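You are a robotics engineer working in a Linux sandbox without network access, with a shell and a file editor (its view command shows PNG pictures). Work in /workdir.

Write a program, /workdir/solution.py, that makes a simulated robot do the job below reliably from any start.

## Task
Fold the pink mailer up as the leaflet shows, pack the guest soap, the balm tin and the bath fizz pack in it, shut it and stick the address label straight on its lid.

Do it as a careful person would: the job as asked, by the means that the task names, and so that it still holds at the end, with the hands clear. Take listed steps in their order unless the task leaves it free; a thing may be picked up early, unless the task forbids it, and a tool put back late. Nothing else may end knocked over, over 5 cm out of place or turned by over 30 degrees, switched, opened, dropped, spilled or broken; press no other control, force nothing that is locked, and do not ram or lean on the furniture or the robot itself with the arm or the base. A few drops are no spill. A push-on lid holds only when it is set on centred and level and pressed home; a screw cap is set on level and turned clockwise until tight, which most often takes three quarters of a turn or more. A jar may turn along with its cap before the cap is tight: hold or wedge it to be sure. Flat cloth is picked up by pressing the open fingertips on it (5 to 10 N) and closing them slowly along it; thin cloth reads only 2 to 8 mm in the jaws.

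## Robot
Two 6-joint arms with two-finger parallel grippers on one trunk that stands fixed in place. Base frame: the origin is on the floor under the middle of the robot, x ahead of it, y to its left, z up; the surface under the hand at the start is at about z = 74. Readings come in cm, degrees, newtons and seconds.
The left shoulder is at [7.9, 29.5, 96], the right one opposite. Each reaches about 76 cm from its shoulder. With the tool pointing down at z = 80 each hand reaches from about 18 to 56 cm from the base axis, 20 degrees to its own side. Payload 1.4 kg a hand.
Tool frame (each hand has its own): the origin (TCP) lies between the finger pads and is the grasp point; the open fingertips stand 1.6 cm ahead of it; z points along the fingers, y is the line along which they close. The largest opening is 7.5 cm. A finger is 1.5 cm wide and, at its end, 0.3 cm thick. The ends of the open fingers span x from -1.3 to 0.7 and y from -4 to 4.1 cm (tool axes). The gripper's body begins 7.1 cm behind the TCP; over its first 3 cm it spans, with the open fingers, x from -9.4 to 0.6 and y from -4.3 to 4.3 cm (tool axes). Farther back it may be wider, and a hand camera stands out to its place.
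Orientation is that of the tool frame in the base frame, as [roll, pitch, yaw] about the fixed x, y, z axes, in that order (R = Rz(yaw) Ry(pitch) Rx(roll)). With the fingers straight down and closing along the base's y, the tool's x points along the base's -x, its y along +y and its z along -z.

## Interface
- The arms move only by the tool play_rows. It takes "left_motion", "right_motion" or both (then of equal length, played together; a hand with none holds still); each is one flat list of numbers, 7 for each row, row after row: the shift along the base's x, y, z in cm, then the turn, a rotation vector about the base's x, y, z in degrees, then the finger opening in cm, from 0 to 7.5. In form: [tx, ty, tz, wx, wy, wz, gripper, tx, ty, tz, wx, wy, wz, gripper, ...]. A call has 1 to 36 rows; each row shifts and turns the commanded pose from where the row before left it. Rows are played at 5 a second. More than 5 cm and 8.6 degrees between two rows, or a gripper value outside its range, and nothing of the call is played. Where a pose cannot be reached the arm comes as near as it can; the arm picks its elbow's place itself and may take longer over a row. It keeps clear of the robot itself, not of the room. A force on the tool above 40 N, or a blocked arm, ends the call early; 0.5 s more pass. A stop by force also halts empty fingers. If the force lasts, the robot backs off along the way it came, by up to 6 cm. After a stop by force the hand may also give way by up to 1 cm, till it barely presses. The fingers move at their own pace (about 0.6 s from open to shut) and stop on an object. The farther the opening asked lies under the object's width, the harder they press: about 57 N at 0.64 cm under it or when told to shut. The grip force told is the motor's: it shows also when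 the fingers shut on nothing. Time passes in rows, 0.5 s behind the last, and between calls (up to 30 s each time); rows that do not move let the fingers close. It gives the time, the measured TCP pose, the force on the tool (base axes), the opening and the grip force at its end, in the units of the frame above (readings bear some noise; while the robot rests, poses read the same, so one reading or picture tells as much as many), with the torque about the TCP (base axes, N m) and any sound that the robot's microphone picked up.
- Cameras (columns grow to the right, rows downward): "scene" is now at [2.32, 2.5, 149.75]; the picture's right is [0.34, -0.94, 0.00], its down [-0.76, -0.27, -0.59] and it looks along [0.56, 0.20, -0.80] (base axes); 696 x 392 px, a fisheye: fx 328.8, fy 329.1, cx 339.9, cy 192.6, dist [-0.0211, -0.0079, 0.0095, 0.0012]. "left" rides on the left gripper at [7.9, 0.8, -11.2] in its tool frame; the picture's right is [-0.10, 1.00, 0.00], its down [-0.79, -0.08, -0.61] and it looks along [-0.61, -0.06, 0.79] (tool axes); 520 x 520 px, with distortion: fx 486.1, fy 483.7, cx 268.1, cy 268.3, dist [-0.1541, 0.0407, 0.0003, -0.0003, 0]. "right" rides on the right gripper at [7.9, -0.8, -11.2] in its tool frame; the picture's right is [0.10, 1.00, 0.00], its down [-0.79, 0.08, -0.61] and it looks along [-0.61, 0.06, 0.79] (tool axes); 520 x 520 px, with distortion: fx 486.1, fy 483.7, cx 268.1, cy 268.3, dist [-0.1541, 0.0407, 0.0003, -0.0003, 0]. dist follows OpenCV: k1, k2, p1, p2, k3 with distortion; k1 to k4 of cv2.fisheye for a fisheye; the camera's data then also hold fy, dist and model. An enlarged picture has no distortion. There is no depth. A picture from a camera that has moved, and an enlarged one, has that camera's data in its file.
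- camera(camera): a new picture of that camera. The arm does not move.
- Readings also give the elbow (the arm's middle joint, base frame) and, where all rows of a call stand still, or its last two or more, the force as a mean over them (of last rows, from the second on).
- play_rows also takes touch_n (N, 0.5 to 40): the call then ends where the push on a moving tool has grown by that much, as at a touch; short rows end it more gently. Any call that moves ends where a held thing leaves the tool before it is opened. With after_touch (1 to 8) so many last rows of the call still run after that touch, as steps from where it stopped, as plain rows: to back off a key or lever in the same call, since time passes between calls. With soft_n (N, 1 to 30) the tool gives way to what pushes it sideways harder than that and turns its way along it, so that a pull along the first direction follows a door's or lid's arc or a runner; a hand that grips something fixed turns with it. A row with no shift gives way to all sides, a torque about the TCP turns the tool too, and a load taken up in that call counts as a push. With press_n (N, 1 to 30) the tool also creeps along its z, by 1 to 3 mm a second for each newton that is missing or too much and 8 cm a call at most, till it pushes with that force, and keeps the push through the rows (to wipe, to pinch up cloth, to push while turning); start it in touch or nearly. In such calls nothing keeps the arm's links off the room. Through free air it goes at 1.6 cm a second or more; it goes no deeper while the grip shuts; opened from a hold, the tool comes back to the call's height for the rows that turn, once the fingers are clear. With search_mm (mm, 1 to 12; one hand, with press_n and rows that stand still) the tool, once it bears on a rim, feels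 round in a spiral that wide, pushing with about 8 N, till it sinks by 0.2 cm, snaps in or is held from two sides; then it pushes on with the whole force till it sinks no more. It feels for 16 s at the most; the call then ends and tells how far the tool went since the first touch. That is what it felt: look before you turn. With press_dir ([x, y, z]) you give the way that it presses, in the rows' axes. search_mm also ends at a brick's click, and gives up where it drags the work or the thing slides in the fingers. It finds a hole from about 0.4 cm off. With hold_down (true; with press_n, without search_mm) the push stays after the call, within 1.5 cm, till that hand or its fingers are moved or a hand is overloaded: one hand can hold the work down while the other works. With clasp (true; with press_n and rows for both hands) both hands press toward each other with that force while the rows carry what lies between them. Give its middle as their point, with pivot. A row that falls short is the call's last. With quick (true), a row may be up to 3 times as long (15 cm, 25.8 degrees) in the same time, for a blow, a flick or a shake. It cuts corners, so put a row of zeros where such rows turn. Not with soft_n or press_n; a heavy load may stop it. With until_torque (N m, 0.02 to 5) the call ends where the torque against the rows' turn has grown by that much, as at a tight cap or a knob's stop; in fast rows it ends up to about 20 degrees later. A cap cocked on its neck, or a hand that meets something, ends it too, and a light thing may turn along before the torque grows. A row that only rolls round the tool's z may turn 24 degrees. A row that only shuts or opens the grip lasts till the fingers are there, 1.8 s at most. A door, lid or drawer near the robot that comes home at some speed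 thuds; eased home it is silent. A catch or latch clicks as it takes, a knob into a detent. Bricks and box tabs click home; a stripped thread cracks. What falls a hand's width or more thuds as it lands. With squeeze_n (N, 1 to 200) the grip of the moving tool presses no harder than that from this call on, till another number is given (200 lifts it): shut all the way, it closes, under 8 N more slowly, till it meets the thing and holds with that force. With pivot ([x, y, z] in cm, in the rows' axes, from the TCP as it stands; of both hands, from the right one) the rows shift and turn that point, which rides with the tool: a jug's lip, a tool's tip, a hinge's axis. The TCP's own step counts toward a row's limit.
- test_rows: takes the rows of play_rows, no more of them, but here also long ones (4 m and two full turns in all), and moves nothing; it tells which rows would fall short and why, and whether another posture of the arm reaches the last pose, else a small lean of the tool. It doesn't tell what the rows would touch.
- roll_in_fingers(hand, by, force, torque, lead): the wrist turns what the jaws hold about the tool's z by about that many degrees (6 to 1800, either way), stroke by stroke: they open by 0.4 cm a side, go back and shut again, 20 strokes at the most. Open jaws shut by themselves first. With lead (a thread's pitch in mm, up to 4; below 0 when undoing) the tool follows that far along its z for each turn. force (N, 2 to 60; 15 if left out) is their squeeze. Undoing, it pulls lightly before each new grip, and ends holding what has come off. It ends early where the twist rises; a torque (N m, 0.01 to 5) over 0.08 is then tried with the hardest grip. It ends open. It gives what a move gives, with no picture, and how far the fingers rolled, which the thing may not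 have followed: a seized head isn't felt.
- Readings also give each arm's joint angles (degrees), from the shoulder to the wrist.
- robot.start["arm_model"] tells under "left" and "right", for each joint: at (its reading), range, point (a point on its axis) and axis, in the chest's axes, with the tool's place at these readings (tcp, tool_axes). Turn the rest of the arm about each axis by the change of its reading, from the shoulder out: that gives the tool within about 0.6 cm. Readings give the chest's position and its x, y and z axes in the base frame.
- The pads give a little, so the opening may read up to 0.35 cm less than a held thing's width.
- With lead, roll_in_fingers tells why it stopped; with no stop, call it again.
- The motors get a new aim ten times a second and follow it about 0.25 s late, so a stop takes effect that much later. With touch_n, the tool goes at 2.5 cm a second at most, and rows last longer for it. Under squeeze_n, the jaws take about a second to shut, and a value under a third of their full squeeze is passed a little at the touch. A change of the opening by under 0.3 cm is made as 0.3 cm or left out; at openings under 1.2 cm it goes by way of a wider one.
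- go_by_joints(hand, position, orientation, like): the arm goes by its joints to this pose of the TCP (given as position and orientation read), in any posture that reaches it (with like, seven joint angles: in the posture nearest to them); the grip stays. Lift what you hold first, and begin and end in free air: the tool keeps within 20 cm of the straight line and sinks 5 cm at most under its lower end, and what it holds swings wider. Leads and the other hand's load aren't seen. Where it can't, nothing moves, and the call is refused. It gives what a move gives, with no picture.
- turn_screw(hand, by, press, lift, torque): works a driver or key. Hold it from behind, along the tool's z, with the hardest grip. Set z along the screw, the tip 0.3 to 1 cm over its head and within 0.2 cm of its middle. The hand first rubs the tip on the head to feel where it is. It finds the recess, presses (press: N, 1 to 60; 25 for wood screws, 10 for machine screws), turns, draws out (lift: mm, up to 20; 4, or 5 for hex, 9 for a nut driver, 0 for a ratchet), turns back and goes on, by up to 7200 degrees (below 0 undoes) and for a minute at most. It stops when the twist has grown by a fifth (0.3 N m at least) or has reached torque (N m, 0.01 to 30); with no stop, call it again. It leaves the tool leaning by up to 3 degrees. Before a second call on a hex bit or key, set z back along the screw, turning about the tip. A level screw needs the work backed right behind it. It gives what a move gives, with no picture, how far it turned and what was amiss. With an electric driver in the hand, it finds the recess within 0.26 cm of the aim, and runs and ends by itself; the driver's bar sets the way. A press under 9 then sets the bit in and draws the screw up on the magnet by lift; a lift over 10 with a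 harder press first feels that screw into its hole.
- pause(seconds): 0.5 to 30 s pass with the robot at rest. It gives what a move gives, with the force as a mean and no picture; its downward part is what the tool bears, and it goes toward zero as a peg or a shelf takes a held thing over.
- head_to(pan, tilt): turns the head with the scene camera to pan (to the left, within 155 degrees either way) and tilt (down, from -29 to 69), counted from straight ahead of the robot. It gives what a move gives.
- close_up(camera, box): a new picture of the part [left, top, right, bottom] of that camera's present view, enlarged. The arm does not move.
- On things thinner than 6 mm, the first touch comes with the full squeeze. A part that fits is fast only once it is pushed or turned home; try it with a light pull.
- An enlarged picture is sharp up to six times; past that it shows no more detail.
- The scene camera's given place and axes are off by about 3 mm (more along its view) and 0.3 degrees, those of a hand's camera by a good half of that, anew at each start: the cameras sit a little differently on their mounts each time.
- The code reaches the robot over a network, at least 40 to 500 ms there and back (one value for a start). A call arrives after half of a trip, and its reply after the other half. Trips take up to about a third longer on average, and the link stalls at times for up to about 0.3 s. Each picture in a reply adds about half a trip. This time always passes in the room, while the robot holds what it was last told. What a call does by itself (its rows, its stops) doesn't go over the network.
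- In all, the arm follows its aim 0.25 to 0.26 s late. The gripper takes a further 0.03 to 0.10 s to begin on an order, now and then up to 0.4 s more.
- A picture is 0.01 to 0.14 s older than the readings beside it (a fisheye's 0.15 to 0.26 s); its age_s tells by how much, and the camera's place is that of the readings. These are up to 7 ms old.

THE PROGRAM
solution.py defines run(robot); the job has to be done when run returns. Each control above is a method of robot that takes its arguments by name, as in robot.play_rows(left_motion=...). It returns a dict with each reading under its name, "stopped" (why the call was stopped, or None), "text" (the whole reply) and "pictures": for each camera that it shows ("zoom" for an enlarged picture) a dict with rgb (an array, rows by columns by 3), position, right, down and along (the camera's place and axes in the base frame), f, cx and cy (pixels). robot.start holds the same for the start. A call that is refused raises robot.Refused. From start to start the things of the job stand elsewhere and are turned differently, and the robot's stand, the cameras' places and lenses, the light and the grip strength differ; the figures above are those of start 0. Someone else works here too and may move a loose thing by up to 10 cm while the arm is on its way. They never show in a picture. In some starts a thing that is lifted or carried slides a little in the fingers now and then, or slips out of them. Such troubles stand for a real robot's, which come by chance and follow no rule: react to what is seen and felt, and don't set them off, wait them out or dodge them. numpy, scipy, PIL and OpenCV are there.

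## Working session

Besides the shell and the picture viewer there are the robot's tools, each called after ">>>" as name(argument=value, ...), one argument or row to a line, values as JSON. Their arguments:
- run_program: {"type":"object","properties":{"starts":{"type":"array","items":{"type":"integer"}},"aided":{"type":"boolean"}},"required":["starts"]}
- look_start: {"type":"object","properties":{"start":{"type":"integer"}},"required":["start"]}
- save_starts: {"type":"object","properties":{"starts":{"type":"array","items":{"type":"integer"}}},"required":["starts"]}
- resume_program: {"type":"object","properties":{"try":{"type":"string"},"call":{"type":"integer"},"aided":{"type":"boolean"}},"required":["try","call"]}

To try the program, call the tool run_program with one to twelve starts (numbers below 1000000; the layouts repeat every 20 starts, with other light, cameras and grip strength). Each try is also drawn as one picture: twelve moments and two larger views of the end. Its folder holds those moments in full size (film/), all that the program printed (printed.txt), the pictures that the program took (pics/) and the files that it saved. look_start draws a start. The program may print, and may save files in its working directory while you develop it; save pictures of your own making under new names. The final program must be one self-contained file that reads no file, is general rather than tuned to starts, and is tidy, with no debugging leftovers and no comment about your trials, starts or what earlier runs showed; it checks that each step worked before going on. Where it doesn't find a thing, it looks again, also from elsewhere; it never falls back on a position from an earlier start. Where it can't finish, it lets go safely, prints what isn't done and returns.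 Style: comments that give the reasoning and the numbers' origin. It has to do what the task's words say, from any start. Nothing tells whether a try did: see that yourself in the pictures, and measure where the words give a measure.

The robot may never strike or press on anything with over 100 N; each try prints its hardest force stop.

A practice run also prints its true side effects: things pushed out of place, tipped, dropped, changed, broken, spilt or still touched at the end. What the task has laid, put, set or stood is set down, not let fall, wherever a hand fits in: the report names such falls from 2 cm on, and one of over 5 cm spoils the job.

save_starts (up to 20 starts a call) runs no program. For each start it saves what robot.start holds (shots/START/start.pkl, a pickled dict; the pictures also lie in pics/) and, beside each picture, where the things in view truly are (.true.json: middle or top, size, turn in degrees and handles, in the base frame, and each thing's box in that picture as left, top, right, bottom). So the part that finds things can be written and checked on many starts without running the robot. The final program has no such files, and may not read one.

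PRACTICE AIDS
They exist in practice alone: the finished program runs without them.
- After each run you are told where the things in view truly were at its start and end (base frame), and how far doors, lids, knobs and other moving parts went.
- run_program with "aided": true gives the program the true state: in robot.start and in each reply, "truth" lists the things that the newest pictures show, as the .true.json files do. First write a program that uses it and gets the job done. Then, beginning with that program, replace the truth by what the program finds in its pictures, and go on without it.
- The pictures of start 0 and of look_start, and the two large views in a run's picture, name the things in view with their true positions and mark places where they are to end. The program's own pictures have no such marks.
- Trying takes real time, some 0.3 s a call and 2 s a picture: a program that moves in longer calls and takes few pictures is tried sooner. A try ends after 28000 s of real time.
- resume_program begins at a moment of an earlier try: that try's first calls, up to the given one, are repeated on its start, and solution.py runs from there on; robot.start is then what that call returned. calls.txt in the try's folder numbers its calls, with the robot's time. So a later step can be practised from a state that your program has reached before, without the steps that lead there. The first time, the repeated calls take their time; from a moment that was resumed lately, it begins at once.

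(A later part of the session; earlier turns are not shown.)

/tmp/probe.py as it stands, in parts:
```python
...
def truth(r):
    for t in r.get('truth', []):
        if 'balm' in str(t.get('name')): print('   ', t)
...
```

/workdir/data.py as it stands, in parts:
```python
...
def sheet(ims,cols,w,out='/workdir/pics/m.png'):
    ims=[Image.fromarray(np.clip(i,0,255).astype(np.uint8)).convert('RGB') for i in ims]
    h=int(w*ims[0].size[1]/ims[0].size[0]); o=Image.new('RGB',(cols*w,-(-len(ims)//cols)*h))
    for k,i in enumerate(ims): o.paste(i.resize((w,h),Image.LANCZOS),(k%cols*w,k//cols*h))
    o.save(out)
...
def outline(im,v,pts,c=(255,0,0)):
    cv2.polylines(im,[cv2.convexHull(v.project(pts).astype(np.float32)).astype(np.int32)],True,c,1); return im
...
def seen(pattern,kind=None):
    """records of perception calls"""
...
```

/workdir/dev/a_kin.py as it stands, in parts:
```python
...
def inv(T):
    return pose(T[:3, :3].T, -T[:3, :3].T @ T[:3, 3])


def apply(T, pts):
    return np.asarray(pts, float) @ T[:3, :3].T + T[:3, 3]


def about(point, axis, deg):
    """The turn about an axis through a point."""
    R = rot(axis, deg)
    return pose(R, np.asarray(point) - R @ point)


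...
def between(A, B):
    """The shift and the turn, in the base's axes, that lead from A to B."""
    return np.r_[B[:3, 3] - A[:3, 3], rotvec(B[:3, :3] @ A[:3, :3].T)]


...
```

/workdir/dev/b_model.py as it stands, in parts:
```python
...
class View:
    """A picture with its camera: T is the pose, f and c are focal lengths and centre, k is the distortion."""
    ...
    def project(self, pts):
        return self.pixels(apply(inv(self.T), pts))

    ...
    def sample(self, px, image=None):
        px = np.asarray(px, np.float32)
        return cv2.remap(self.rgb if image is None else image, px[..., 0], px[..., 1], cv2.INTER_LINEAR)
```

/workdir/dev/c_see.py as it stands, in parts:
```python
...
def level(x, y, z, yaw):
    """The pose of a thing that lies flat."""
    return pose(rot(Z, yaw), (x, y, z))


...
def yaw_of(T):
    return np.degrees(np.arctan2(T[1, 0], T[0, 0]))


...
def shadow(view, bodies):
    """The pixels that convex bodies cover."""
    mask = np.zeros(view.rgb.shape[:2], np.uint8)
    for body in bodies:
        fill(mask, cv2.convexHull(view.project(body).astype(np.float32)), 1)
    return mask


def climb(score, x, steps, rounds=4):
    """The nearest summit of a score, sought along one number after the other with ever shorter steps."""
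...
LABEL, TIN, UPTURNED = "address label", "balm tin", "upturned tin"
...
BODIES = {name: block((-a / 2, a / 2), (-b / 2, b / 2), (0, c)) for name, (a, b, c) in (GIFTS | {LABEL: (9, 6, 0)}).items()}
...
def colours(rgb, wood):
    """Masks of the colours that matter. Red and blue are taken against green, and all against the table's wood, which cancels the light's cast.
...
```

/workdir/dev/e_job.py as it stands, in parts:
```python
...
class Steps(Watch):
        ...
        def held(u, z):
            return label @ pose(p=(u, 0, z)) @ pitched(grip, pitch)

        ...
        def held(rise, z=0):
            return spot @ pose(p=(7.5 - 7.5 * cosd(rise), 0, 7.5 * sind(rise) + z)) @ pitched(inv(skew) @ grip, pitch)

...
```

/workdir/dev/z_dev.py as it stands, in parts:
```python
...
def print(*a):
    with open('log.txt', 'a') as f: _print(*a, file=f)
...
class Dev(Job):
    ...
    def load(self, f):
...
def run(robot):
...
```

View /workdir/pics/m.png

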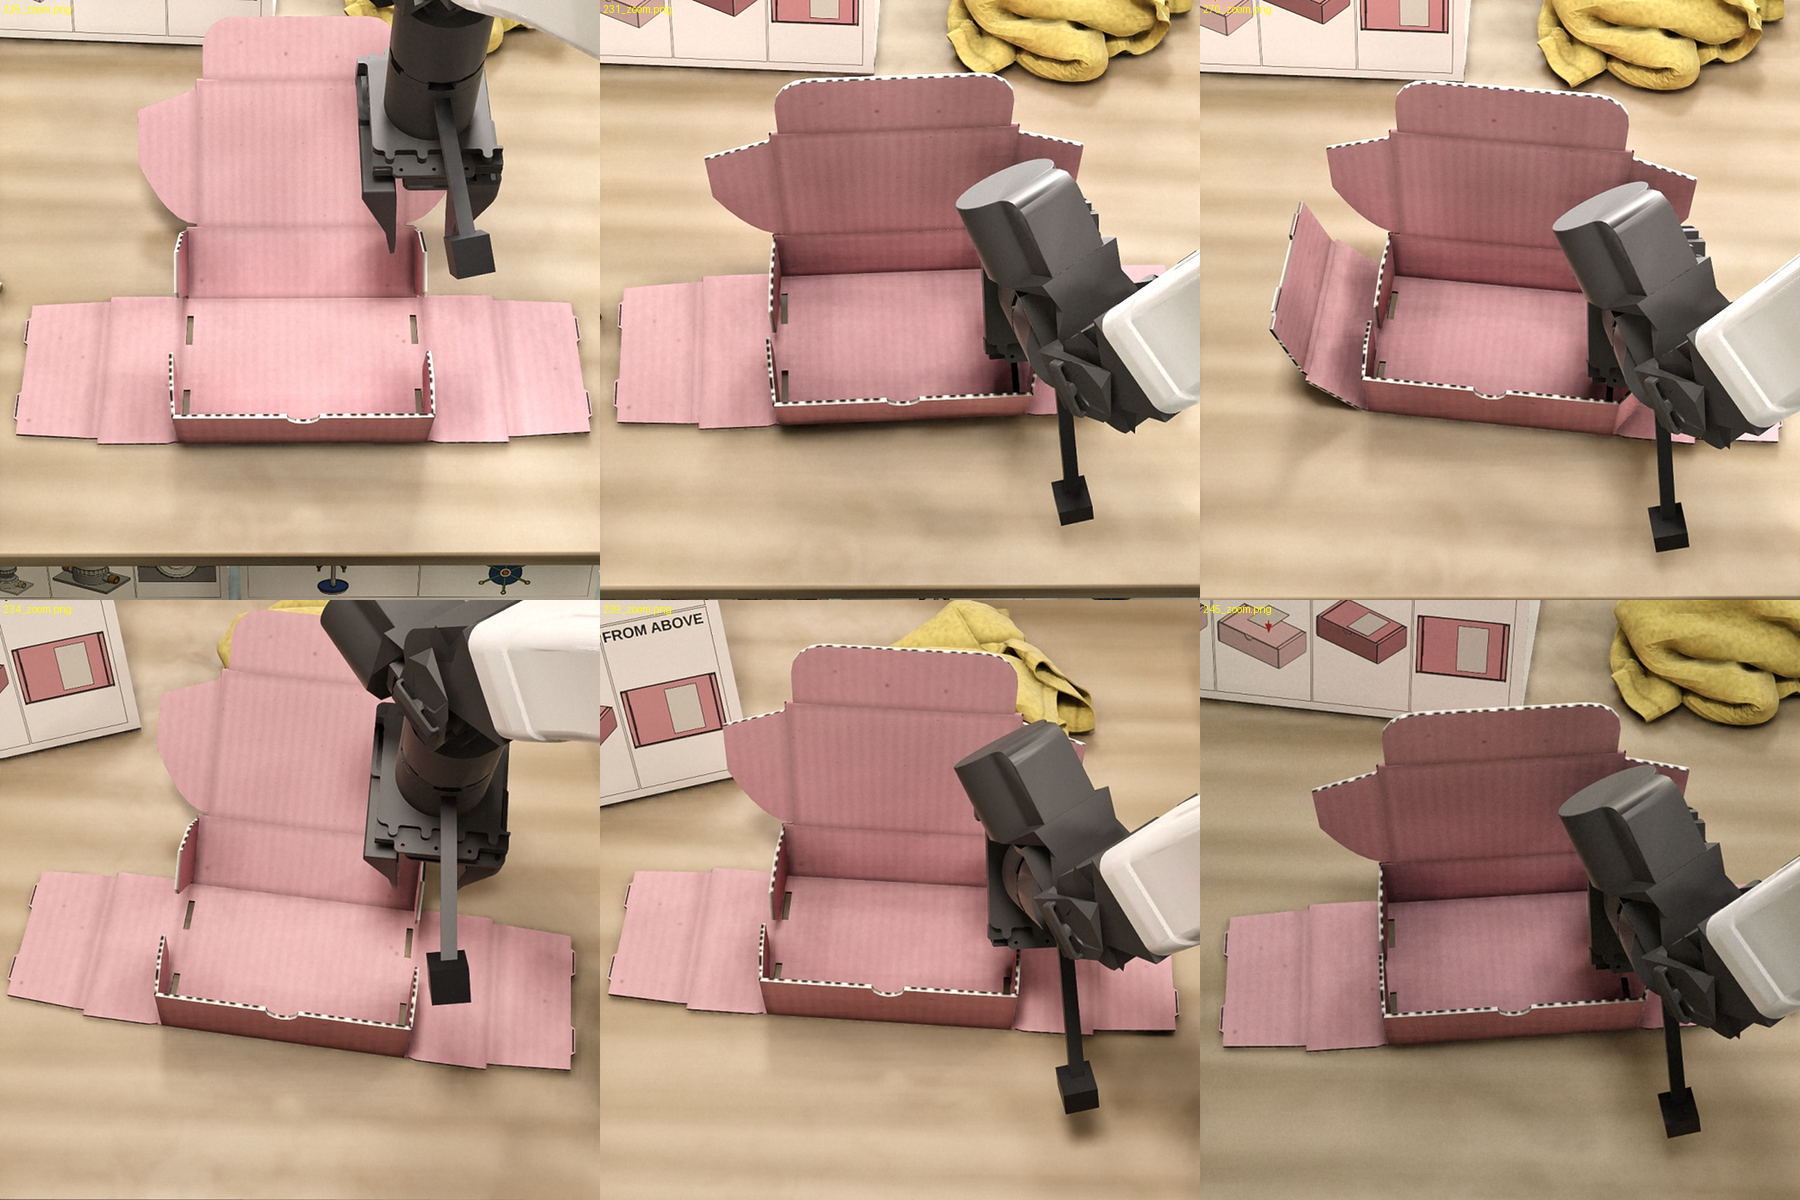

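```bash
cd /workdir && ./P 142_start83 228 279 | sed -E 's/ e\[[^]]*\]//g' | cut -c1-150 | awk 'NR<16 || NR>28'; echo; ./P 142_start86 296 312 | cut -c1-150; ./P 142_start86 333 350 | cut -c1-150
```

```text
228 r[ 1.1 -8.8 2.3] f[-4.5 -0.2 -2.3] w0.2/58
   SEE 229 [-0.1  0.1 -1.4] right front ear:55>87
229 @ 270 box[ 0.5 -0.2 0. ] 1/0
230 l[-0.4 11.9 5.3] f[-0.8 1.3 2.3] w5.1/0 box[ 0.5 -0.2 0. ] 1/0 LFe=84 Lo=43
231 l[-0.5 10. 5.6] f[-0. 0.4 0.4] w5.1/0
232 l[-0.4 6.9 6.4] f[ 0.6 -0.9 -0.4] w5.1/1 box[ 0.4 -0.1 0. ] 1/0 LFe=86 Lo=58
233 l[-0.3 5.1 5.4] f[ 1.2 -2.6 -3.5] w5.1/0 box[ 0.4 -0.1 0. ] 1/0 LFe=88 Lo=76
234 l[-0.3 5.5 3. ] f[ 3.8 -2.6 -8.5] w4.0/6 box[ 0.4 -0.1 0. ] 1/0 Li=30 Lo=80 Lt=18
235 l[-0.3 6.6 2.6] f[ 6.1 -3. -12.2] w3.8/47 box[ 0.4 -0.1 0.1] 1/0 Li=35 Lo=78 Lt=20
236 l[-0.3 7.2 2.3] f[ 7.1 -3.5 -15.1] w3.8/47 box[ 0.4 -0.1 0.1] 1/0 Li=37 Lo=72 Lt=27
237 l[-0.1 8.6 2.6] f[ 6. -1.9 -10.1] w3.8/13 box[ 0.4 -0.1 0.1] 1/0 Lo=74 Lt=25
238 l[-1. 10.8 0.1] f[ -2.3 -2.9 -13.2] w4.1/13 box[ 0.5 -0.2 0. ] 1/0 LBe=83 LFe=83 Li=50 Lo=42 Lt=52
239 l[-1. 10.8 0.1] f[ -2.4 -2.9 -12.8] w4.0/56 box[ 0.5 -0.2 0.1] 1/0
240 l[-0.1 10.9 0.8] f[-1.2 -0.4 1.1] w4.0/56
241 l[-0.5 8. 2.1] f[ 2.3 -4. -3.2] w3.7/55 box[ 0.5 -0.2 0.1] 1/1 LBe=86 LFe=86 Li=38 Lo=62 Lt=36
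255 l[-0.3 10.8 0.7] f[ 0.2 -0.3 -1.3] w4.0/56 box[ 0.3 -0.2 0.1] 1/0
256 l[-0.7 8.1 2.1] f[ 3.2 -4.1 -4.6] w3.7/51 box[ 0.3 -0.2 0.1] 2/1 LBe=86 LFe=85 Li=35 Lo=62 Lt=39
257 l[-1.6 10.7 6.2] f[-0. -0.7 2.1] w3.2/53 box[-1. 0.8 0.9] 6/5 LBe=89 LFe=88 Li=11 Lo=80 Lt=14 RBe=85 RFe=47 Ro=4
   !! 258 ['stopped in row 13 (left hand): the held thing left the tool; the commanded pose is now the measured one']
258 l[-22.9 43.6 22.6] f[-1. 0.1 -0.5] w2.7/0 box[0. 4. 0.] -1/0 B=68 F=70 LBe=87 RBe=74 RFe=26
261 l[-23. 43.6 22.7] f[-0.6 -0. -1.2] w2.7/0 r[ 0.9 -6.1 3.3] f[-5.6 -6.8 -0.1] w0.2/58
262 r[ 0.9 -6.2 3.3] f[-5.5 -6.7 -0.1] w0.2/58
   SEE 263 [ 1.1 -0.  -0.4] right front ear:26>87 front:70>58 back:68>86
263 @ 306 box[-0.7 -0.3 0. ] 0/0
264 r[ 0.3 -10.4 3.3] f[-5.7 -6.9 0.1] w0.2/58
   SEE 265 [ 1.1 -0.  -0.4] right front ear:26>87 front:70>58 back:68>86
265 @ 308 box[-0.8 -0.3 0. ] 0/0
266 r[ 0.8 -10. 4.9] f[-0.2 -0.5 0.8] w0.2/58 box[-3.3 -0.3 2.7] 0/23 B=46 RBe=72
267 r[ 3.9 -9.8 11.1] f[-0. -0.5 0.3] w2.2/0 box[ 1. -0.6 4.1] 0/45 LFe=83
268 r[ -8.8 -51.8 22.6] f[0.1 0.3 0.2] w2.2/0 box[ 1. -0.6 4.1] 0/45 Li=21 Lo=27 Lt=23
   SEE 270 [ 5.8 -1.3  0.1] left inner:21>45 left top:23>6 left outer:27>-4 right front ear:27>87 right outer:0>64 right top:1>86
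270 @ 314 box[-5.6 0.3 4.1] -0/45
271 l[1.6 8.7 4.9] f[ 0.1 -0.1 1.5] w3.6/0 box[-1.4 -9. 4.1] -4/46 Li=23 Lo=32 Lt=26
   SEE 273 [ 5.1 -0.5 -2.1] left inner:23>45 left top:26>6 left outer:33>-4 front:70>122 back:46>102
273 @ 317 box[-4.7 -0.8 4.1] 2/46
274 l[-3.4 17.1 11.5] f[-0.8 -0. 0.2] w5.5/0 box[-4.4 -1.8 4.1] 4/46
275 l[-36.6 45.3 22.5] f[ 0.2 -0.2 1. ] w5.5/0 box[-4.4 -1.8 4.1] 4/46
   SEE 276 [ 5.7 -1.3 -2.1] right front ear:27>87 front:70>122 right outer:0>66 right top:1>86 right inner:1>68
276 @ 320 box[-5.4 -0. 4.1] 2/46
   SEE 277 [ 5.7 -1.4 -1.6] right front ear:27>87 front:70>122 right outer:0>68 right top:1>86 right inner:1>68
277 @ 321 box[-5.4 0.1 4.1] 1/46
278 @fail 322 box[-5.4 0.1 4.1] 1/46

296 r[ 5. -8.4 4. ] e[0.1 0.1 0.1] f[ 0.2 -0.1 -0.1] w3.5/0 box[-0.8 -0.1 0.2] 1/0
297 r[ 4.9 -8.4 4. ] e[0.1 0.1 0.1] f[ 0.1 -0.1 -0.2] w0.2/57 box[-0.9 0.2 0.3] 1/0 RBe=90
298 r[ 5.2 -7.9 3.3] e[-0.1 0.2 0. ] f[ 1.4 0.2 -1.4] w0.2/56 box[1.2 0.1 0.8] 6/6 B=82 RBe=95
299 r[ 1.2 -8.7 3.3] e[-0.7 -0.3 -0.2] f[ 1.3 0.6 -9.5] w0.2/56 box[-1.3 0.3 0.2] -2/0 B=88 RBe=86
300 @ 344 box[-0.9 -0. 0.2] 1/0
301 l[-0.6 12.1 5.5] e[-0.5 0.1 -0.3] f[ 1.3 -1.3 -1.6] w4.8/0 box[-0.8 -0. 0.2] 0/0 Lt=40
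302 l[-0.1 9.8 6.4] e[ 0. -0.7 0.6] f[ 1.1 -0.9 -1.9] w4.8/0 box[-0.8 -0. 0.3] 0/0 Lo=55 Lt=32
303 l[-0.1 6.7 6.6] e[-0. -0.4 0.2] f[ 0.7 -1.6 -1.8] w5.1/0 box[-0.8 -0. 0.2] 0/0 Li=76 Lo=62
304 l[-0.2 4.9 5.2] e[-0.1 0.2 -0.2] f[ 1.4 -2.9 -5.5] w5.1/0 box[-0.8 -0. 0.2] 1/0 LFe=88 Li=80 Lo=79
305 l[-0.2 5.2 3.8] e[-0.1 -0.1 1. ] f[ 4.9 -3.4 -11.7] w4.5/48 box[-0.7 -0.1 0.2] 0/0 LFe=105 Li=127 Lo=83 Lt=-9
306 l[-0. 5.6 3.3] e[ 0.1 -0.6 1.5] f[ 6.2 -1.4 -15.1] w4.5/46 box[-0.7 -0.1 0.2] 0/0 F=91 LFe=114 Lo=89
   !! 307 ['stopped in row 1 (left hand): the held thing left the tool; the commanded pose is now the measured one']
307 l[-1.1 7.3 0.6] e[-1. 1.1 -1.2] f[-0.1 1.2 -3.3] w2.9/0 box[-1. 0.3 0.3] 1/0 LFe=90 Li=131 Lt=32
310 l[-1.1 7.4 0.5] e[-1. 1.2 -1.3] f[-0.1 1. -3.4] w2.9/1 r[ 2.1 -8.6 3.3] e[-0.7 -0.1 -0.2] f[ 1. 0.3 -8.1] w0.2/56 box[-1. 0.3 0.2] 1/0
311 l[-0.9 9. 1. ] e[-0.8 0.5 -0.9] f[-1. 0.4 4. ] w1.6/7 box[-0.9 0.7 0.5] 0/1 Li=128 Lt=43
312 l[-1.3 9.5 0.3] e[-1.2 1. -0.7] f[ -0.8 -0. -16.2] w1.3/10 box[-0.9 0.6 0.2] 0/0 Li=124 Lt=51
333 r[ 2.2 -8.7 3.3] e[-0.6 -0.2 -0.3] f[ 0.1 0.2 -7.1] w0.2/55
334 @ 380 box[-0.9 -0.1 0.3] 1/0
335 l[-0.5 12.2 5.7] e[-0.4 0.2 -0.1] f[ 0.8 -0.8 -0.3] w5.1/0 box[-0.8 -0.1 0.2] 1/0
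336 l[-0.4 10. 6.2] e[-0.3 -0.5 0.4] f[ 0.2 0.2 -0.1] w5.1/0 box[-0.8 -0.1 0.2] 1/0
337 l[-0.2 7. 6.7] e[-0.1 -0.3 0.3] f[ 1. -1.9 -1.8] w5.1/0 box[-0.8 -0.1 0.2] 1/0 Lo=60
338 l[-0.3 4.8 5.3] e[-0.2 0. -0.3] f[ 1.1 -2.8 -4.8] w5.1/0 box[-0.8 -0.1 0.2] 1/0 LFe=89 Li=80 Lo=82
339 l[0.1 4. 4. ] e[ 0.2 -1.2 1.1] f[ 1.3 -0.8 -7.5] w4.5/51 box[-0.2 -1.7 0.2] 2/0 LBe=109 LFe=114 Li=126 Lo=77 Lt=-8 RBe=90
340 l[0.4 4. 3.7] e[ 0.5 -2.1 1.8] f[-1.3 1.8 -3.8] w4.5/52 box[ 0.1 -2. 0.3] 2/0 F=93 LBe=113 LFe=117 Lo=79
341 l[0.4 4.1 3.7] e[ 0.5 -2. 1.8] f[-0.7 2.3 -5.8] w4.5/52 box[ 0.1 -2. 0.2] 2/0
342 l[0.4 4.1 3.6] e[ 0.5 -2. 1.7] f[-0.6 2.5 -5.7] w4.5/52 box[ 0.1 -2. 0.2] 2/0
343 l[0.4 4.1 3.6] e[ 0.5 -2. 1.7] f[-0.6 2.5 -5.6] w4.5/52 box[ 0.1 -2. 0.2] 2/0
344 l[0.4 4.1 3.6] e[ 0.5 -2.1 1.8] f[-0.6 2.9 -5.4] w4.5/52 box[ 0.1 -2. 0.3] 2/0
345 l[0.4 4.1 3.5] e[ 0.5 -2.1 1.7] f[-0. 2.7 -6. ] w4.5/52 box[ 0.1 -2. 0.2] 2/0
346 l[0.5 4.2 3.5] e[ 0.6 -2. 1.7] f[ 0.2 2.5 -6.1] w4.5/52 box[ 0.1 -2. 0.2] 2/0
347 l[ 1.1 5.5 10. ] e[ 0.1 -0.2 0.4] f[ 0.2 -0. -0.8] w6.5/0 box[ 0. -1.7 0.2] 2/0 LFe=87 Li=76 Lt=8
348 l[-15.2 46.2 22.7] e[-0.3 0.2 0.2] f[ 0.7 -0.9 -1.7] w6.5/0 box[ 0. -1.6 0.2] 2/0 B=91 F=90 LBe=92
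349 r[ 2.7 -10. 3.1] e[ 0.1 -1.3 -0.5] f[-5.4 0.8 0.6] w0.2/56
350 @ 397 box[-1. -0. 0.2] 1/0
```

```bash
cd /workdir && ./P 142_start87 396 428 | cut -c1-190; grep -h "best label" runs/142_start87/log.txt; cat dev/d_watch.py
```

```text
396 @ 446 box[-0.7 0.1 0.2] 0/0 tuck
397 l[-0.1 14.3 8.8] e[-0.1 0.3 -0.2] f[ 0.1 -1.3 -1.9] w7.5/0 box[-0.7 0.1 0.2] 0/0 tuck
399 l[-20.3 43.8 22.4] e[-0. 0.2 -0.1] f[ 0.6 -0.8 0.9] w7.5/0 box[-0.7 0.1 0.2] 0/0 tuck
400 @ 450 box[-0.7 0.2 0.2] 0/0 tuck
402 r[-21.2 -42.5 9.4] e[-0.3 0.3 -0.6] f[-0. -0.3 1.1] w3.3/0 box[-0.7 0.2 0.2] 0/0 tuck
403 r[-16.6 -41.8 7.2] e[-0.4 -0.1 -0.5] f[ 2.1 2.4 -0.9] w3.3/0
404 r[-15.9 -41.9 9.9] e[ 0.3 -0.2 0.4] f[ 0.6 1.5 -2.2] w0.0/52 box[-0.7 0.2 0.2] 0/0 tuck label[36.1, -38.0, 82.9] 17.0/16 [81.5, 84.3]
405 r[-15.3 -41.6 17.9] e[ 0.2 -0. 0.4] f[ 0.8 1.3 -2.1] w0.0/52 box[-0.7 0.2 0.2] 0/0 tuck label[36.0, -38.0, 89.6] 17.0/38 [86.8, 92.3]
406 @ 456 box[-0.7 0.2 0.2] 0/0 tuck label[36.0, -37.9, 89.6] 17.0/39 [86.8, 92.3]
407 r[-3.2 -1.9 17.2] e[-0.2 0. -0.2] f[ 2. 0.9 -0.6] w0.0/52 box[-0.7 0.2 0.2] 0/0 tuck label[46.7, 1.5, 89.8] 3.0/22 [88.2, 91.4]
408 @ 459 box[-0.8 -0. 0.2] 0/0 tuck label[46.7, 1.5, 89.8] 3.0/22 [88.3, 91.4]
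   confirm 409 label [ 1.8  0.1 -0.7  1.9]
410 r[-4.6 -2. 7. ] e[-0. -0.3 -0.1] f[ 1.5 1.9 -1.5] w0.0/52 box[-0.7 0.2 0.2] 0/0 tuck label[45.6, 1.2, 80.5] 1.0/7 [79.4, 81.6]
411 l[ 2.4 -2.1 12.8] e[-0.2 0.2 -0.1] f[ 0.1 -0.5 -0.6] w2.0/0 box[-0.7 0.2 0.2] 0/0 tuck label[45.6, 1.2, 80.6] 1.0/8 [79.5, 81.6]
412 l[ 2.5 -1.8 5.4] e[0. 0.1 0. ] f[-0.1 -0.4 -7.8] w2.0/0 box[-0.7 0.2 0.2] 0/0 tuck label[45.6, 1.2, 80.5] 1.0/12 [79.4, 81.7]
413 r[-8.9 -2. 6.9] e[-0.1 -0.3 -0.6] f[-1.8 -0.8 1. ] w1.4/0 box[-0.7 0.2 0.2] 0/0 tuck label[45.3, 1.2, 79.5] 1.0/3 [79.4, 79.6]
414 l[ 2.5 -2. 12.7] e[-0.1 0.2 -0.1] f[ 0.2 -0.9 -1.2] w2.0/0 box[-0.7 0.2 0.2] 0/0 tuck label[45.3, 1.2, 79.4] 1.0/1 [79.3, 79.5]
415 l[-20.7 43.8 22.5] e[-0.2 0.2 0. ] f[ 0.9 -1.1 0.7] w2.0/0 box[-0.7 0.2 0.2] 0/0 tuck label[45.3, 1.2, 79.4] 1.0/1 [79.3, 79.5]
416 r[-8.6 -1.7 10.8] e[ 0.2 -0. 0.3] f[ 0.1 0.5 -1.4] w1.4/0 box[-0.7 0.2 0.2] 0/0 tuck label[45.3, 1.2, 79.4] 1.0/1 [79.3, 79.5]
417 r[-24.9 -48.3 22.4] e[-0.1 -0.1 -0.1] f[-0. 0. 1.9] w1.4/0 box[-0.7 0.2 0.2] 0/0 tuck label[45.3, 1.2, 79.4] 1.0/1 [79.3, 79.5]
418 @ 469 box[-0.7 0.2 0.2] 0/0 tuck label[45.3, 1.2, 79.4] 1.0/1 [79.3, 79.5]
   confirm 419 label [-1.5 -0.4  0.  -2. ]
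420 l[-2.6 -2.2 12.6] e[-0.3 0.2 -0.2] f[-0.1 0.1 0.3] w2.0/0 box[-0.7 0.2 0.2] 0/0 tuck label[45.3, 1.2, 79.4] 1.0/1 [79.3, 79.5]
421 @ 472 box[-0.7 0.2 0.2] 0/0 tuck label[45.3, 1.2, 79.4] 1.0/1 [79.3, 79.5]
422 l[-2.3 -1.9 5.3] e[-0.1 -0. -0.1] f[-0.2 0.1 -7.2] w2.0/0 box[-0.7 0.2 0.2] 0/0 tuck label[45.3, 1.2, 79.4] 1.0/2 [79.2, 79.5]
423 l[-2.5 -2.5 13.7] e[-0.1 -0.2 -0. ] f[-0.1 0.3 -0.5] w2.0/0 box[-0.7 0.2 0.2] 0/0 tuck label[45.3, 1.2, 79.4] 1.0/2 [79.2, 79.5]
424 l[-20.8 43.7 22.3] e[-0.1 0.1 -0.1] f[ 0.6 -0.7 2.3] w2.0/0 box[-0.7 0.2 0.2] 0/0 tuck label[45.3, 1.2, 79.4] 1.0/2 [79.2, 79.5]
425 @ 477 box[-0.7 0.2 0.2] 0/0 tuck label[45.3, 1.2, 79.4] 1.0/2 [79.2, 79.5]
   confirm 426 label [-1.5 -0.4  0.  -2. ]
427 @fail 479 box[-0.7 0.2 0.2] 0/0 tuck label[45.3, 1.2, 79.4] 1.0/2 [79.2, 79.5]


# ---- Keeping track ---------------------------------------------------------------------------------------------------------------------------------

# After a try at shutting: untouched, with the tuck creased, sprung half open, shut.
LID_STATES = [{"lid": lid, "tuck": tuck} for lid, tuck in ((0, 0), (0, 68), (50, 75), (90, 89))]


class Watch(Rig):
    """Keeps track of the mailer (box, angles), of the things to handle (places) and of all that is in the way (things)."""

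    def hiding(self):
        """The robot's bodies that may hide things from the head."""
        return [part for arm in self.arm.values() for part in arm.parts] + TRUNK[:1]

    def look(self, *loose, behind=()):
        """Find the mailer anew, with the angles of the loose panels, also where it is partly behind some bodies. Gives how far it is from where it
        was expected. A far jump has to be confirmed by a second picture; the third is a wide one."""
        expected, guesses = self.box, LID_STATES if "tuck" in loose else [{}]
        if len(self.rolled) == 2 and self.angles["lid"] < 45 and "lid" not in loose:
            loose = "lid", *loose
        for radius in (21, 21, 40, 21):
            likeness = Likeness(self.zoom(apply(self.box, (4, 0, 3)), radius), self.wood["scene"], [*self.hiding(), *behind])
            fits = [likeness.fit(self.box, self.angles | guess, loose) for guess in guesses]
            before, (self.box, angles) = self.box, max(fits, key=lambda fit: likeness.score(*fit))
            if radius < 30 and apart(before, self.box) < 6 and likeness.share(self.box, angles) > 0.6:
                self.angles = angles
                return apart(expected, self.box)
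        raise Failed("the mailer is not to be seen")

    def approach(self, hand, *path):
        """Bring a hand near the mailer. Unless the other one holds it, someone may have moved it meanwhile."""
        self.go(hand, TRAVEL, *path, rest=0)
        if self.arm[OTHER[hand]].goal[2, 3] > self.table + 20 and self.look() > 1.5:
            raise Failed("the mailer has been moved")

    def support(self, name, place):
        """The height of what a thing lies on at that place: feeder, board, table or the mailer's base."""
        if name == LABEL:
            return self.table + 7.5
        if self.board is None or within(self.board, place, 11.5, 6):
            return self.table + 0.8
        return self.table + CARD * within(self.box, place, 5.6, 8.8)

    def note(self, name, place):
        self.places[name] = place
        self.things["feeder" if name == LABEL else name] = apply(place, FEEDER if name == LABEL else BODIES[name])
        return place

    def table_view(self):
        return self.zoom((55, 0, self.table), 58)

    def views(self):
        """Pictures of the whole table from several turns of the head. The enlarged ones are less apt to be overexposed."""
        for head in (0, 58), (25, 52), (-25, 52), (0, 67), (0, 58):
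            yield self.overview(*head)
            yield self.table_view()

    def find(self, name):
        """Look for a thing where it was last, then all over the table, then with the head turned. After a fall the tin may show its bare bottom."""
        def guesses():
            if name in self.places:
                yield from product([self.places[name]], guises)
            height = self.table + (7.5 if name == LABEL else 0.8) + 0.7 * BODIES[name][:, 2].max()
            for view in self.views():
                for guise in guises:
                    yield from product(candidates(view, self.wood["scene"], guise, height), [guise])

        guises = (TIN, UPTURNED) if name == TIN and name in self.places else (name,)
        for guess, guise in guesses():
            view = self.zoom(guess[:3, 3], 9)
            guess = level(*guess[:2, 3], self.support(name, guess), yaw_of(guess))
            place, share = match_thing(view, self.wood["scene"], guise, guess, (0, 60, 120), hiding=self.hiding())
            if share > {LABEL: 0.65, UPTURNED: 0.55}.get(guise, 0.35):
                self.guise[name] = guise
                return self.note(name, place)
        raise Failed(f"the {name} is not to be seen")

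    def seen_at(self, camera, name, expected):
        """Where a camera sees a thing near its expected place, if it does. What the hand's own camera sees is free of the arm's errors."""
        wood, guise = self.wood[camera], self.guise[name]
        if camera == "scene":
            place, share = match_thing(self.zoom(expected[:3, 3], 9), wood, guise, expected, hiding=self.hiding())
        else:
            view = self.hand_view(camera)
            nearer = [apply(self.places[gift], BODIES[gift]) for gift in GIFTS
                      if gift != name and 3 < (inv(view.T) @ self.places[gift])[2, 3] < (inv(view.T) @ expected)[2, 3] - 1]
            place, share = match_thing(view, wood, guise, expected, near=True, hiding=self.arm[camera].parts[:4] + nearer)
        if share > 0.35 and np.linalg.norm((place - expected)[:3, 3] / (3, 3, 1.2)) < 1:
            return pose(expected[:3, :3], place[:3, 3]) if name == TIN else place

    def confirm(self, camera, name, expected):
        place = self.seen_at(camera, name, expected)
        if place is None:
            raise Failed(f"the {name} is not where it should be")
        return place

    def survey(self):
        """Find the gifts, their board, the label and the clutter."""
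        soap, fizz, tin, _ = (self.find(name)[:3, 3] for name in BODIES)
        # The gifts lie in a row along the board's middle.
        self.board = level(*np.median([soap, fizz, tin], axis=0)[:2], self.table, np.degrees(np.arctan2(*(soap - fizz)[1::-1])))
        self.things["board"] = apply(self.board, BOARD)
        self.find_clutter()

    def find_clutter(self):
        """Find, in strips of 4 cm, the near edge of whatever stands at the back of the table. Behind it a slope is fenced off that covers both a heap
        of cloth and the leaning leaflet."""
        x, y = np.meshgrid(np.arange(40, 85, 0.5), np.arange(-42, 58, 0.5), indexing="ij")
        self.things = {name: body for name, body in self.things.items() if not name.startswith("clutter")}
        view = self.table_view()
        masks = colours(view.rgb, self.wood["scene"])
        known, card = (cv2.dilate(shadow(view, bodies.values()), np.ones((17, 17))) for bodies in (self.things, panel_bodies(self.box, self.angles)))
        clutter = ((masks["cloth"] | (masks["pale"] > card)) > known).astype(np.uint8)
        clutter = cv2.morphologyEx(view.from_above(x, y, self.table, clutter), cv2.MORPH_OPEN, np.ones((3, 3)))
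        for k in range(0, x.shape[1], 8):
            if (rows := np.flatnonzero(clutter[:, k:k + 8].any(1))).size:
                self.things[f"clutter {k}"] = np.array([(x[rows[0], 0] + back, y[0, k] + left, self.table + up)
                                                        for back, up in ((0, 0), (0, 2), (3, 7), (16, 27), (20, 0)) for left in (0, 4)])
```

```bash
cd /workdir && sed -n 40,80p data.py; cat > /tmp/l.py <<'E'
exec(open('/workdir/data.py').read())
S=[s for s in seen('142_start87') if s['kind']=='thing' and s['name']==LABEL]
ims=[]
for s in S[-3:-1]:
    v=s['v'] if 'v' in s else s['view']
    im=v.rgb.copy(); m=colours(v.rgb,s['wood'])
    for T,c in ((s['guess'],(0,0,255)),(s['result'][0],(0,255,0))):
        cv2.polylines(im,[cv2.convexHull(v.project(apply(T,BODIES[LABEL])).astype(np.int32))],True,c,1)
    mm=np.dstack([m[LABEL]*255,m['dark']*255,shadow(v,s['k']['hiding'])*255])
    ims+=[im,mm]; print(s['n'],s['result'][1])
sheet(ims,4,450)
E
python3 /tmp/l.py
```

```text
    d=f'/workdir/runs/{run}'; j=Dry(R0)
    cks=[(pickle.load(open(f,'rb'))['ncall'],f) for f in glob.glob(d+'/ck_*.pkl')]; j.load(max(c for c in cks if c[0]<=n)[1])
    with open(d+'/arms.pkl','rb') as f:
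        try:
            while (x:=pickle.load(f))[0]<n:
                for h in HANDS: j.arm[h].__dict__.update(x[1][h])
                j.box=x[2]
        except EOFError: pass
    _,p,t=[x for x in map(json.loads,open(d+'/truths.jsonl')) if x[0]==n][0]
    v=load_view(f'{d}/pics/{p}'); cam=p[4:-4]
    if cam in HANDS: a=j.arm[cam]; v.T=a.now@inv(a.read)@v.T@a.mount
    else: v.T=v.T@j.scene_mount
    return j,v,{x['name']:x for x in t or []}
def outline(im,v,pts,c=(255,0,0)):
    cv2.polylines(im,[cv2.convexHull(v.project(pts).astype(np.float32)).astype(np.int32)],True,c,1); return im
def arms(run):
    out={}
    with open(f'/workdir/runs/{run}/arms.pkl','rb') as f:
        try:
            while 1: x=pickle.load(f); out[x[0]]=x
        except EOFError: pass
    return out

def seen(pattern,kind=None):
    """records of perception calls"""
    for f in sorted(glob.glob(f'/workdir/runs/{pattern}/seen.pkl')):
        with open(f,'rb') as h:
            while 1:
                try: d=pickle.load(h)
                except EOFError: break
                if kind and d['kind']!=kind: continue
                v=View.__new__(View); v.__dict__.update(d['view']); v.rgb=cv2.imdecode(d['jpg'],1)[...,::-1].astype(np.float32)
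                d['view']=v; d['run']=f.split('/')[-2]
                m=d['truth'].get('pink mailer')
                if m: d['tbox']=level(*m['centre'][:2],d['table'],m['yaw']+90); d['tang']=dict.fromkeys(PANELS,0.)|{pname(k):x['now'] for k,x in d['truth'].items() if 'now' in x}
                yield __import__('types').SimpleNamespace(**d)Traceback (most recent call last):
  File "/tmp/l.py", line 2, in <module>
    S=[s for s in seen('142_start87') if s['kind']=='thing' and s['name']==LABEL]
                                         ~^^^^^^^^
TypeError: 'types.SimpleNamespace' object is not subscriptable
```

View /workdir/pics/m.png

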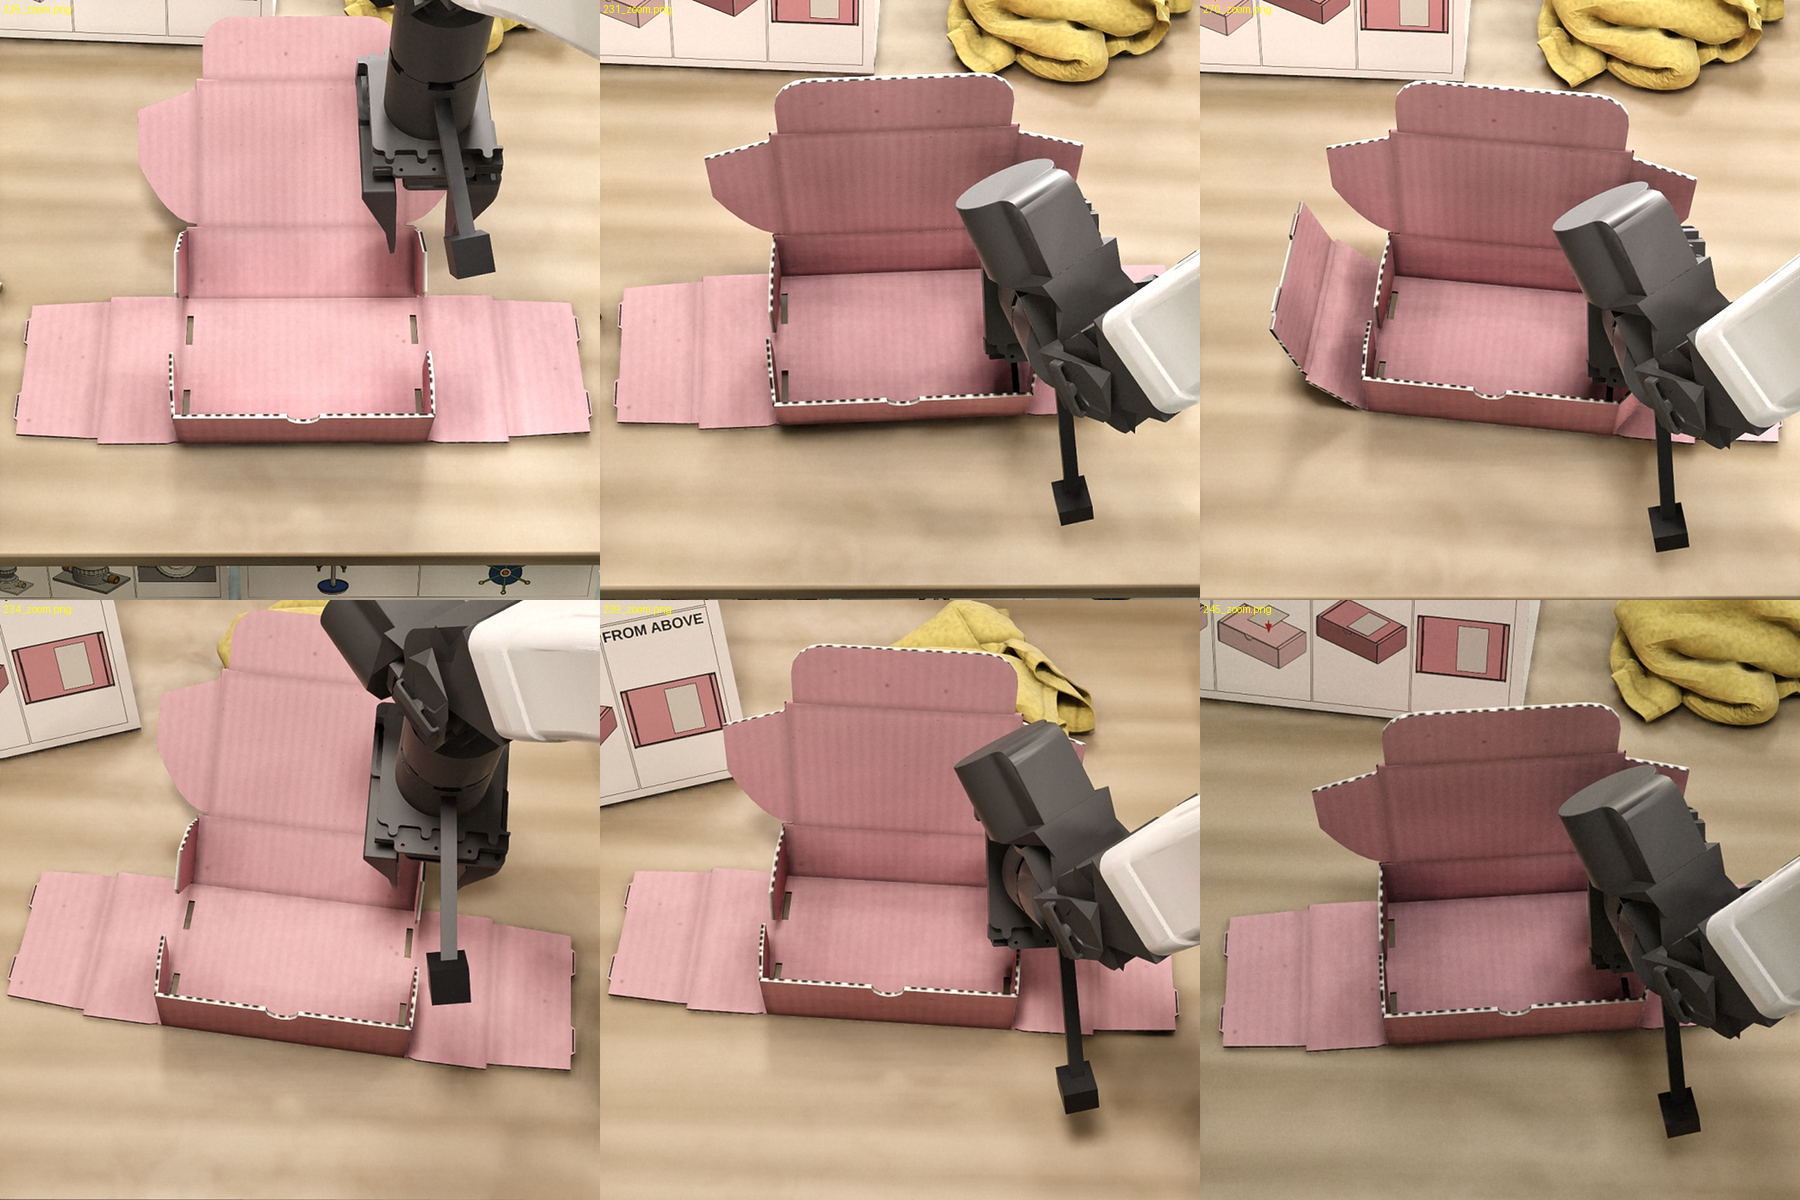

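```bash
cd /workdir && cat > /tmp/l.py <<'E'
exec(open('/workdir/data.py').read())
ims=[]; keep=[]
for pat in ('13[34]*','14*'):
  for s in seen(pat,'thing'):
    if s.name==LABEL and s.guess[2,3]>86: keep.append(s)
pickle.dump([{**s.__dict__,'view':s.view.__dict__} for s in keep],open('/tmp/held.pkl','wb'))
print(*[f"{s.run[9:]}:{between(s.guess,s.result[0])[[0,1,5]].round(1)}{s.result[1]:.2f}" for s in keep])
for s in keep:
  if s.run in('142_start87','142_start85'):
    v=s.view
    im=v.rgb.copy(); m=colours(v.rgb,s.wood)
    for T,c in ((s.guess,(0,0,255)),(s.result[0],(0,255,0))): outline(im,v,apply(T,BODIES[LABEL]),c)
    mm=np.dstack([m[LABEL]*255,m['dark']*255,shadow(v,s.k['hiding'])*255])
    ims+=[im,mm]
sheet(ims,4,400)
E
python3 /tmp/l.py
```

```text
50:[ 0.4 -0.2  0.9]0.78 55:[ 0.6 -0.1  0. ]0.75 56:[ 2.2 -0.   7. ]0.18 57:[-0.   0.2  1.4]0.47 60:[0.4 0.2 1.4]0.74 61:[ 0.9 -0.8  0. ]0.81 63:[ 0.2 -1.3  1.9]0.80 64:[2.5 0.4 0.5]0.29 65:[ 0.2  0.2 -0.9]0.77 66:[-0.7 -0.7  0. ]0.80 67:[ 0.9 -0.   1.9]0.46 68:[0.2 0.5 0.9]0.75 69:[0.6 0.  5.6]0.75 72:[ 0.  -0.3 -0.9]0.80 74:[-0.   0.2  0. ]0.73 231:[ 0.7  0.5 -0.9]0.84 237:[2.1 0.2 0. ]0.21 227:[ 0.1 -0.1  2.8]0.56 246:[ 0.4 -1.3 -4.7]0.80 62:[ 0.3 -0.   0. ]0.71 70:[ 0.4 -0.5  1.4]0.81 71:[ 0.4  0.5 -1.4]0.75 73:[-0.4  0.5 -0.5]0.83 75:[-0.8  0.8  1.4]0.86 76:[1.6 0.1 3.7]0.25 78:[-0.3 -0.1  0. ]0.64 82:[0.6 0.2 0. ]0.78 77:[ 0.2 -0.   0.5]0.78 79:[-0.   0.6  0. ]0.77 80:[ 0.6 -0.   0. ]0.73 81:[ 0.7 -0.4  0.9]0.80 84:[0.5 0.5 0. ]0.77 85:[ 1.2  0.3 -1.9]0.73 87:[1.8 0.1 1.9]0.51 88:[-0.1  0.3  0.9]0.77
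```

View /workdir/pics/m.png

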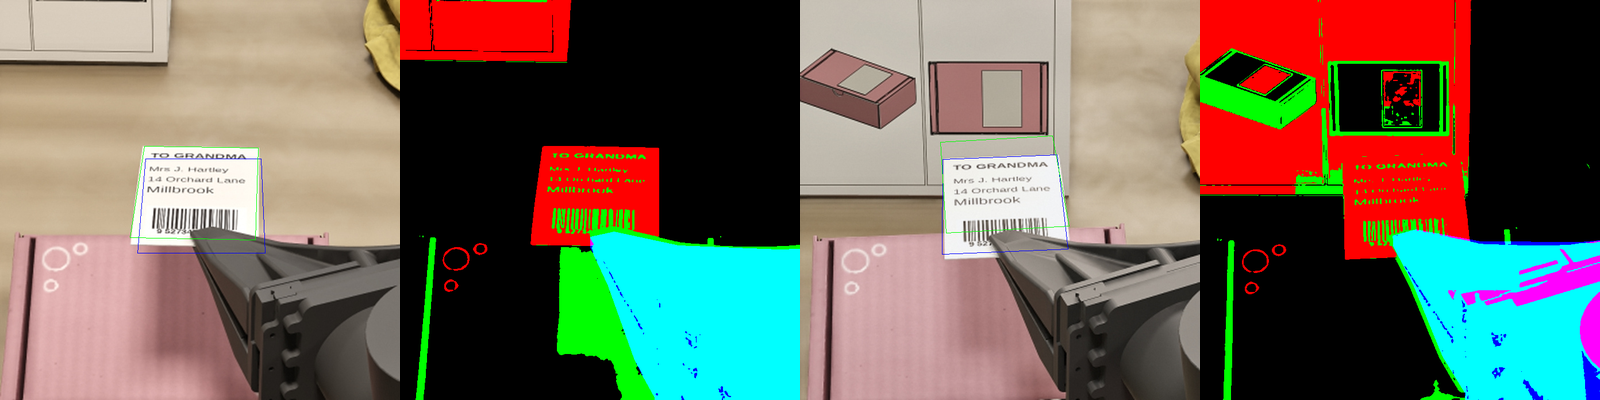

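```bash
cd /workdir && cat > /tmp/l2.py <<'E'
exec(open('/workdir/data.py').read())
import types
K=[types.SimpleNamespace(**d) for d in pickle.load(open('/tmp/held.pkl','rb'))]
def match_held(view, flat, hiding):
    """flat: label's place if it did not droop"""
    white = cv2.GaussianBlur(cv2.morphologyEx(np.log(view.rgb.min(-1) + 8), cv2.MORPH_CLOSE, np.ones((15, 15))), (0, 0), 1.5)
    free = 1 - cv2.dilate(shadow(view, hiding), np.ones((15, 15))).astype(np.float32)
    rim = np.array([(s*4.5, t*3, 0, s, 0, 0) for s in (1,-1) for t in np.linspace(-.9,.9,20)] + [(t*4.5, s*3, 0, 0, s, 0) for s in (1,-1) for t in np.linspace(-.9,.9,20)])
    def drooping(x): return flat @ about((-1.5,0,0),Y,x[3]) @ level(x[0],x[1],0,x[2])
    def contrast(x):
        px = view.project(apply(drooping(x), [rim[:,:3] + d*rim[:,3:] for d in (-.1,-.35,.1,.35)]))
        w = view.sample(px, white); ok = view.sample(px, free).min(0)
        return np.clip((w[:2]-w[2:])/.15, 0, 1).mean(0)*ok
    def score(x): return contrast(x).sum() - abs(x[3]-7)/4 - abs(x[:2]).sum()
    x = max((climb(score,(u,v,0,7),(.3,.3,3,3),4) for u in (-1.2,-.6,0,.6,1.2) for v in (-1.5,-1,-.5,0,.5,1,1.5)),key=lambda f:f[1])[0]
    return x, drooping(x), contrast(x).mean()
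ims=[]; E=[]
for s in K:
    v=View.__new__(View); v.__dict__.update(s.view)
    flat=s.guess@about((-1.5,0,0),Y,-7)
    t0=time.time(); x,T,c=match_held(v,flat,s.k['hiding'])
    L=s.truth['address label']; tr=apply(inv(s.tbox),L['centre']); ty=L['yaw']+90-yaw_of(s.tbox)
    def err(T): B=inv(s.box)@T; return np.r_[(B[:3,3]-tr)[:2],yaw_of(B)-ty]
    E.append(np.r_[err(s.guess),err(s.result[0] if s.result[1]>.35 else s.guess),err(T)])
    print(s.run[9:],x.round(1),f'{c:.2f}',E[-1][6:].round(1),end=' | ')
    im=v.rgb.copy(); outline(im,v,apply(T,BODIES[LABEL]),(255,0,0)); h,w=im.shape[:2]; ims.append(im[h//4:3*h//4,w//4:3*w//4])
print(); print(time.time()-t0); E=np.array(E); print(E.mean(0),E.std(0),abs(E-E.mean(0)).max(0),sep='\n')
sheet(ims,9,190)
E
python3 /tmp/l2.py
```

```text
Traceback (most recent call last):
  File "/tmp/l2.py", line 21, in <module>
    t0=time.time(); x,T,c=match_held(v,flat,s.k['hiding'])
                          ~~~~~~~~~~^^^^^^^^^^^^^^^^^^^^^^
  File "/tmp/l2.py", line 15, in match_held
    x = max((climb(score,(u,v,0,7),(.3,.3,3,3),4) for u in (-1.2,-.6,0,.6,1.2) for v in (-1.5,-1,-.5,0,.5,1,1.5)),key=lambda f:f[1])[0]
        ~~~^^^^^^^^^^^^^^^^^^^^^^^^^^^^^^^^^^^^^^^^^^^^^^^^^^^^^^^^^^^^^^^^^^^^^^^^^^^^^^^^^^^^^^^^^^^^^^^^^^^^^^^^^^^^^^^^^^^^^^^^^
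  File "/tmp/l2.py", line 15, in <genexpr>
    x = max((climb(score,(u,v,0,7),(.3,.3,3,3),4) for u in (-1.2,-.6,0,.6,1.2) for v in (-1.5,-1,-.5,0,.5,1,1.5)),key=lambda f:f[1])[0]
             ~~~~~^^^^^^^^^^^^^^^^^^^^^^^^^^^^^^^
  File "<string>", line 455, in climb
  File "/tmp/l2.py", line 14, in score
    def score(x): return contrast(x).sum() - abs(x[3]-7)/4 - abs(x[:2]).sum()
                                                             ~~~^^^^^^^
TypeError: bad operand type for abs(): 'tuple'
```

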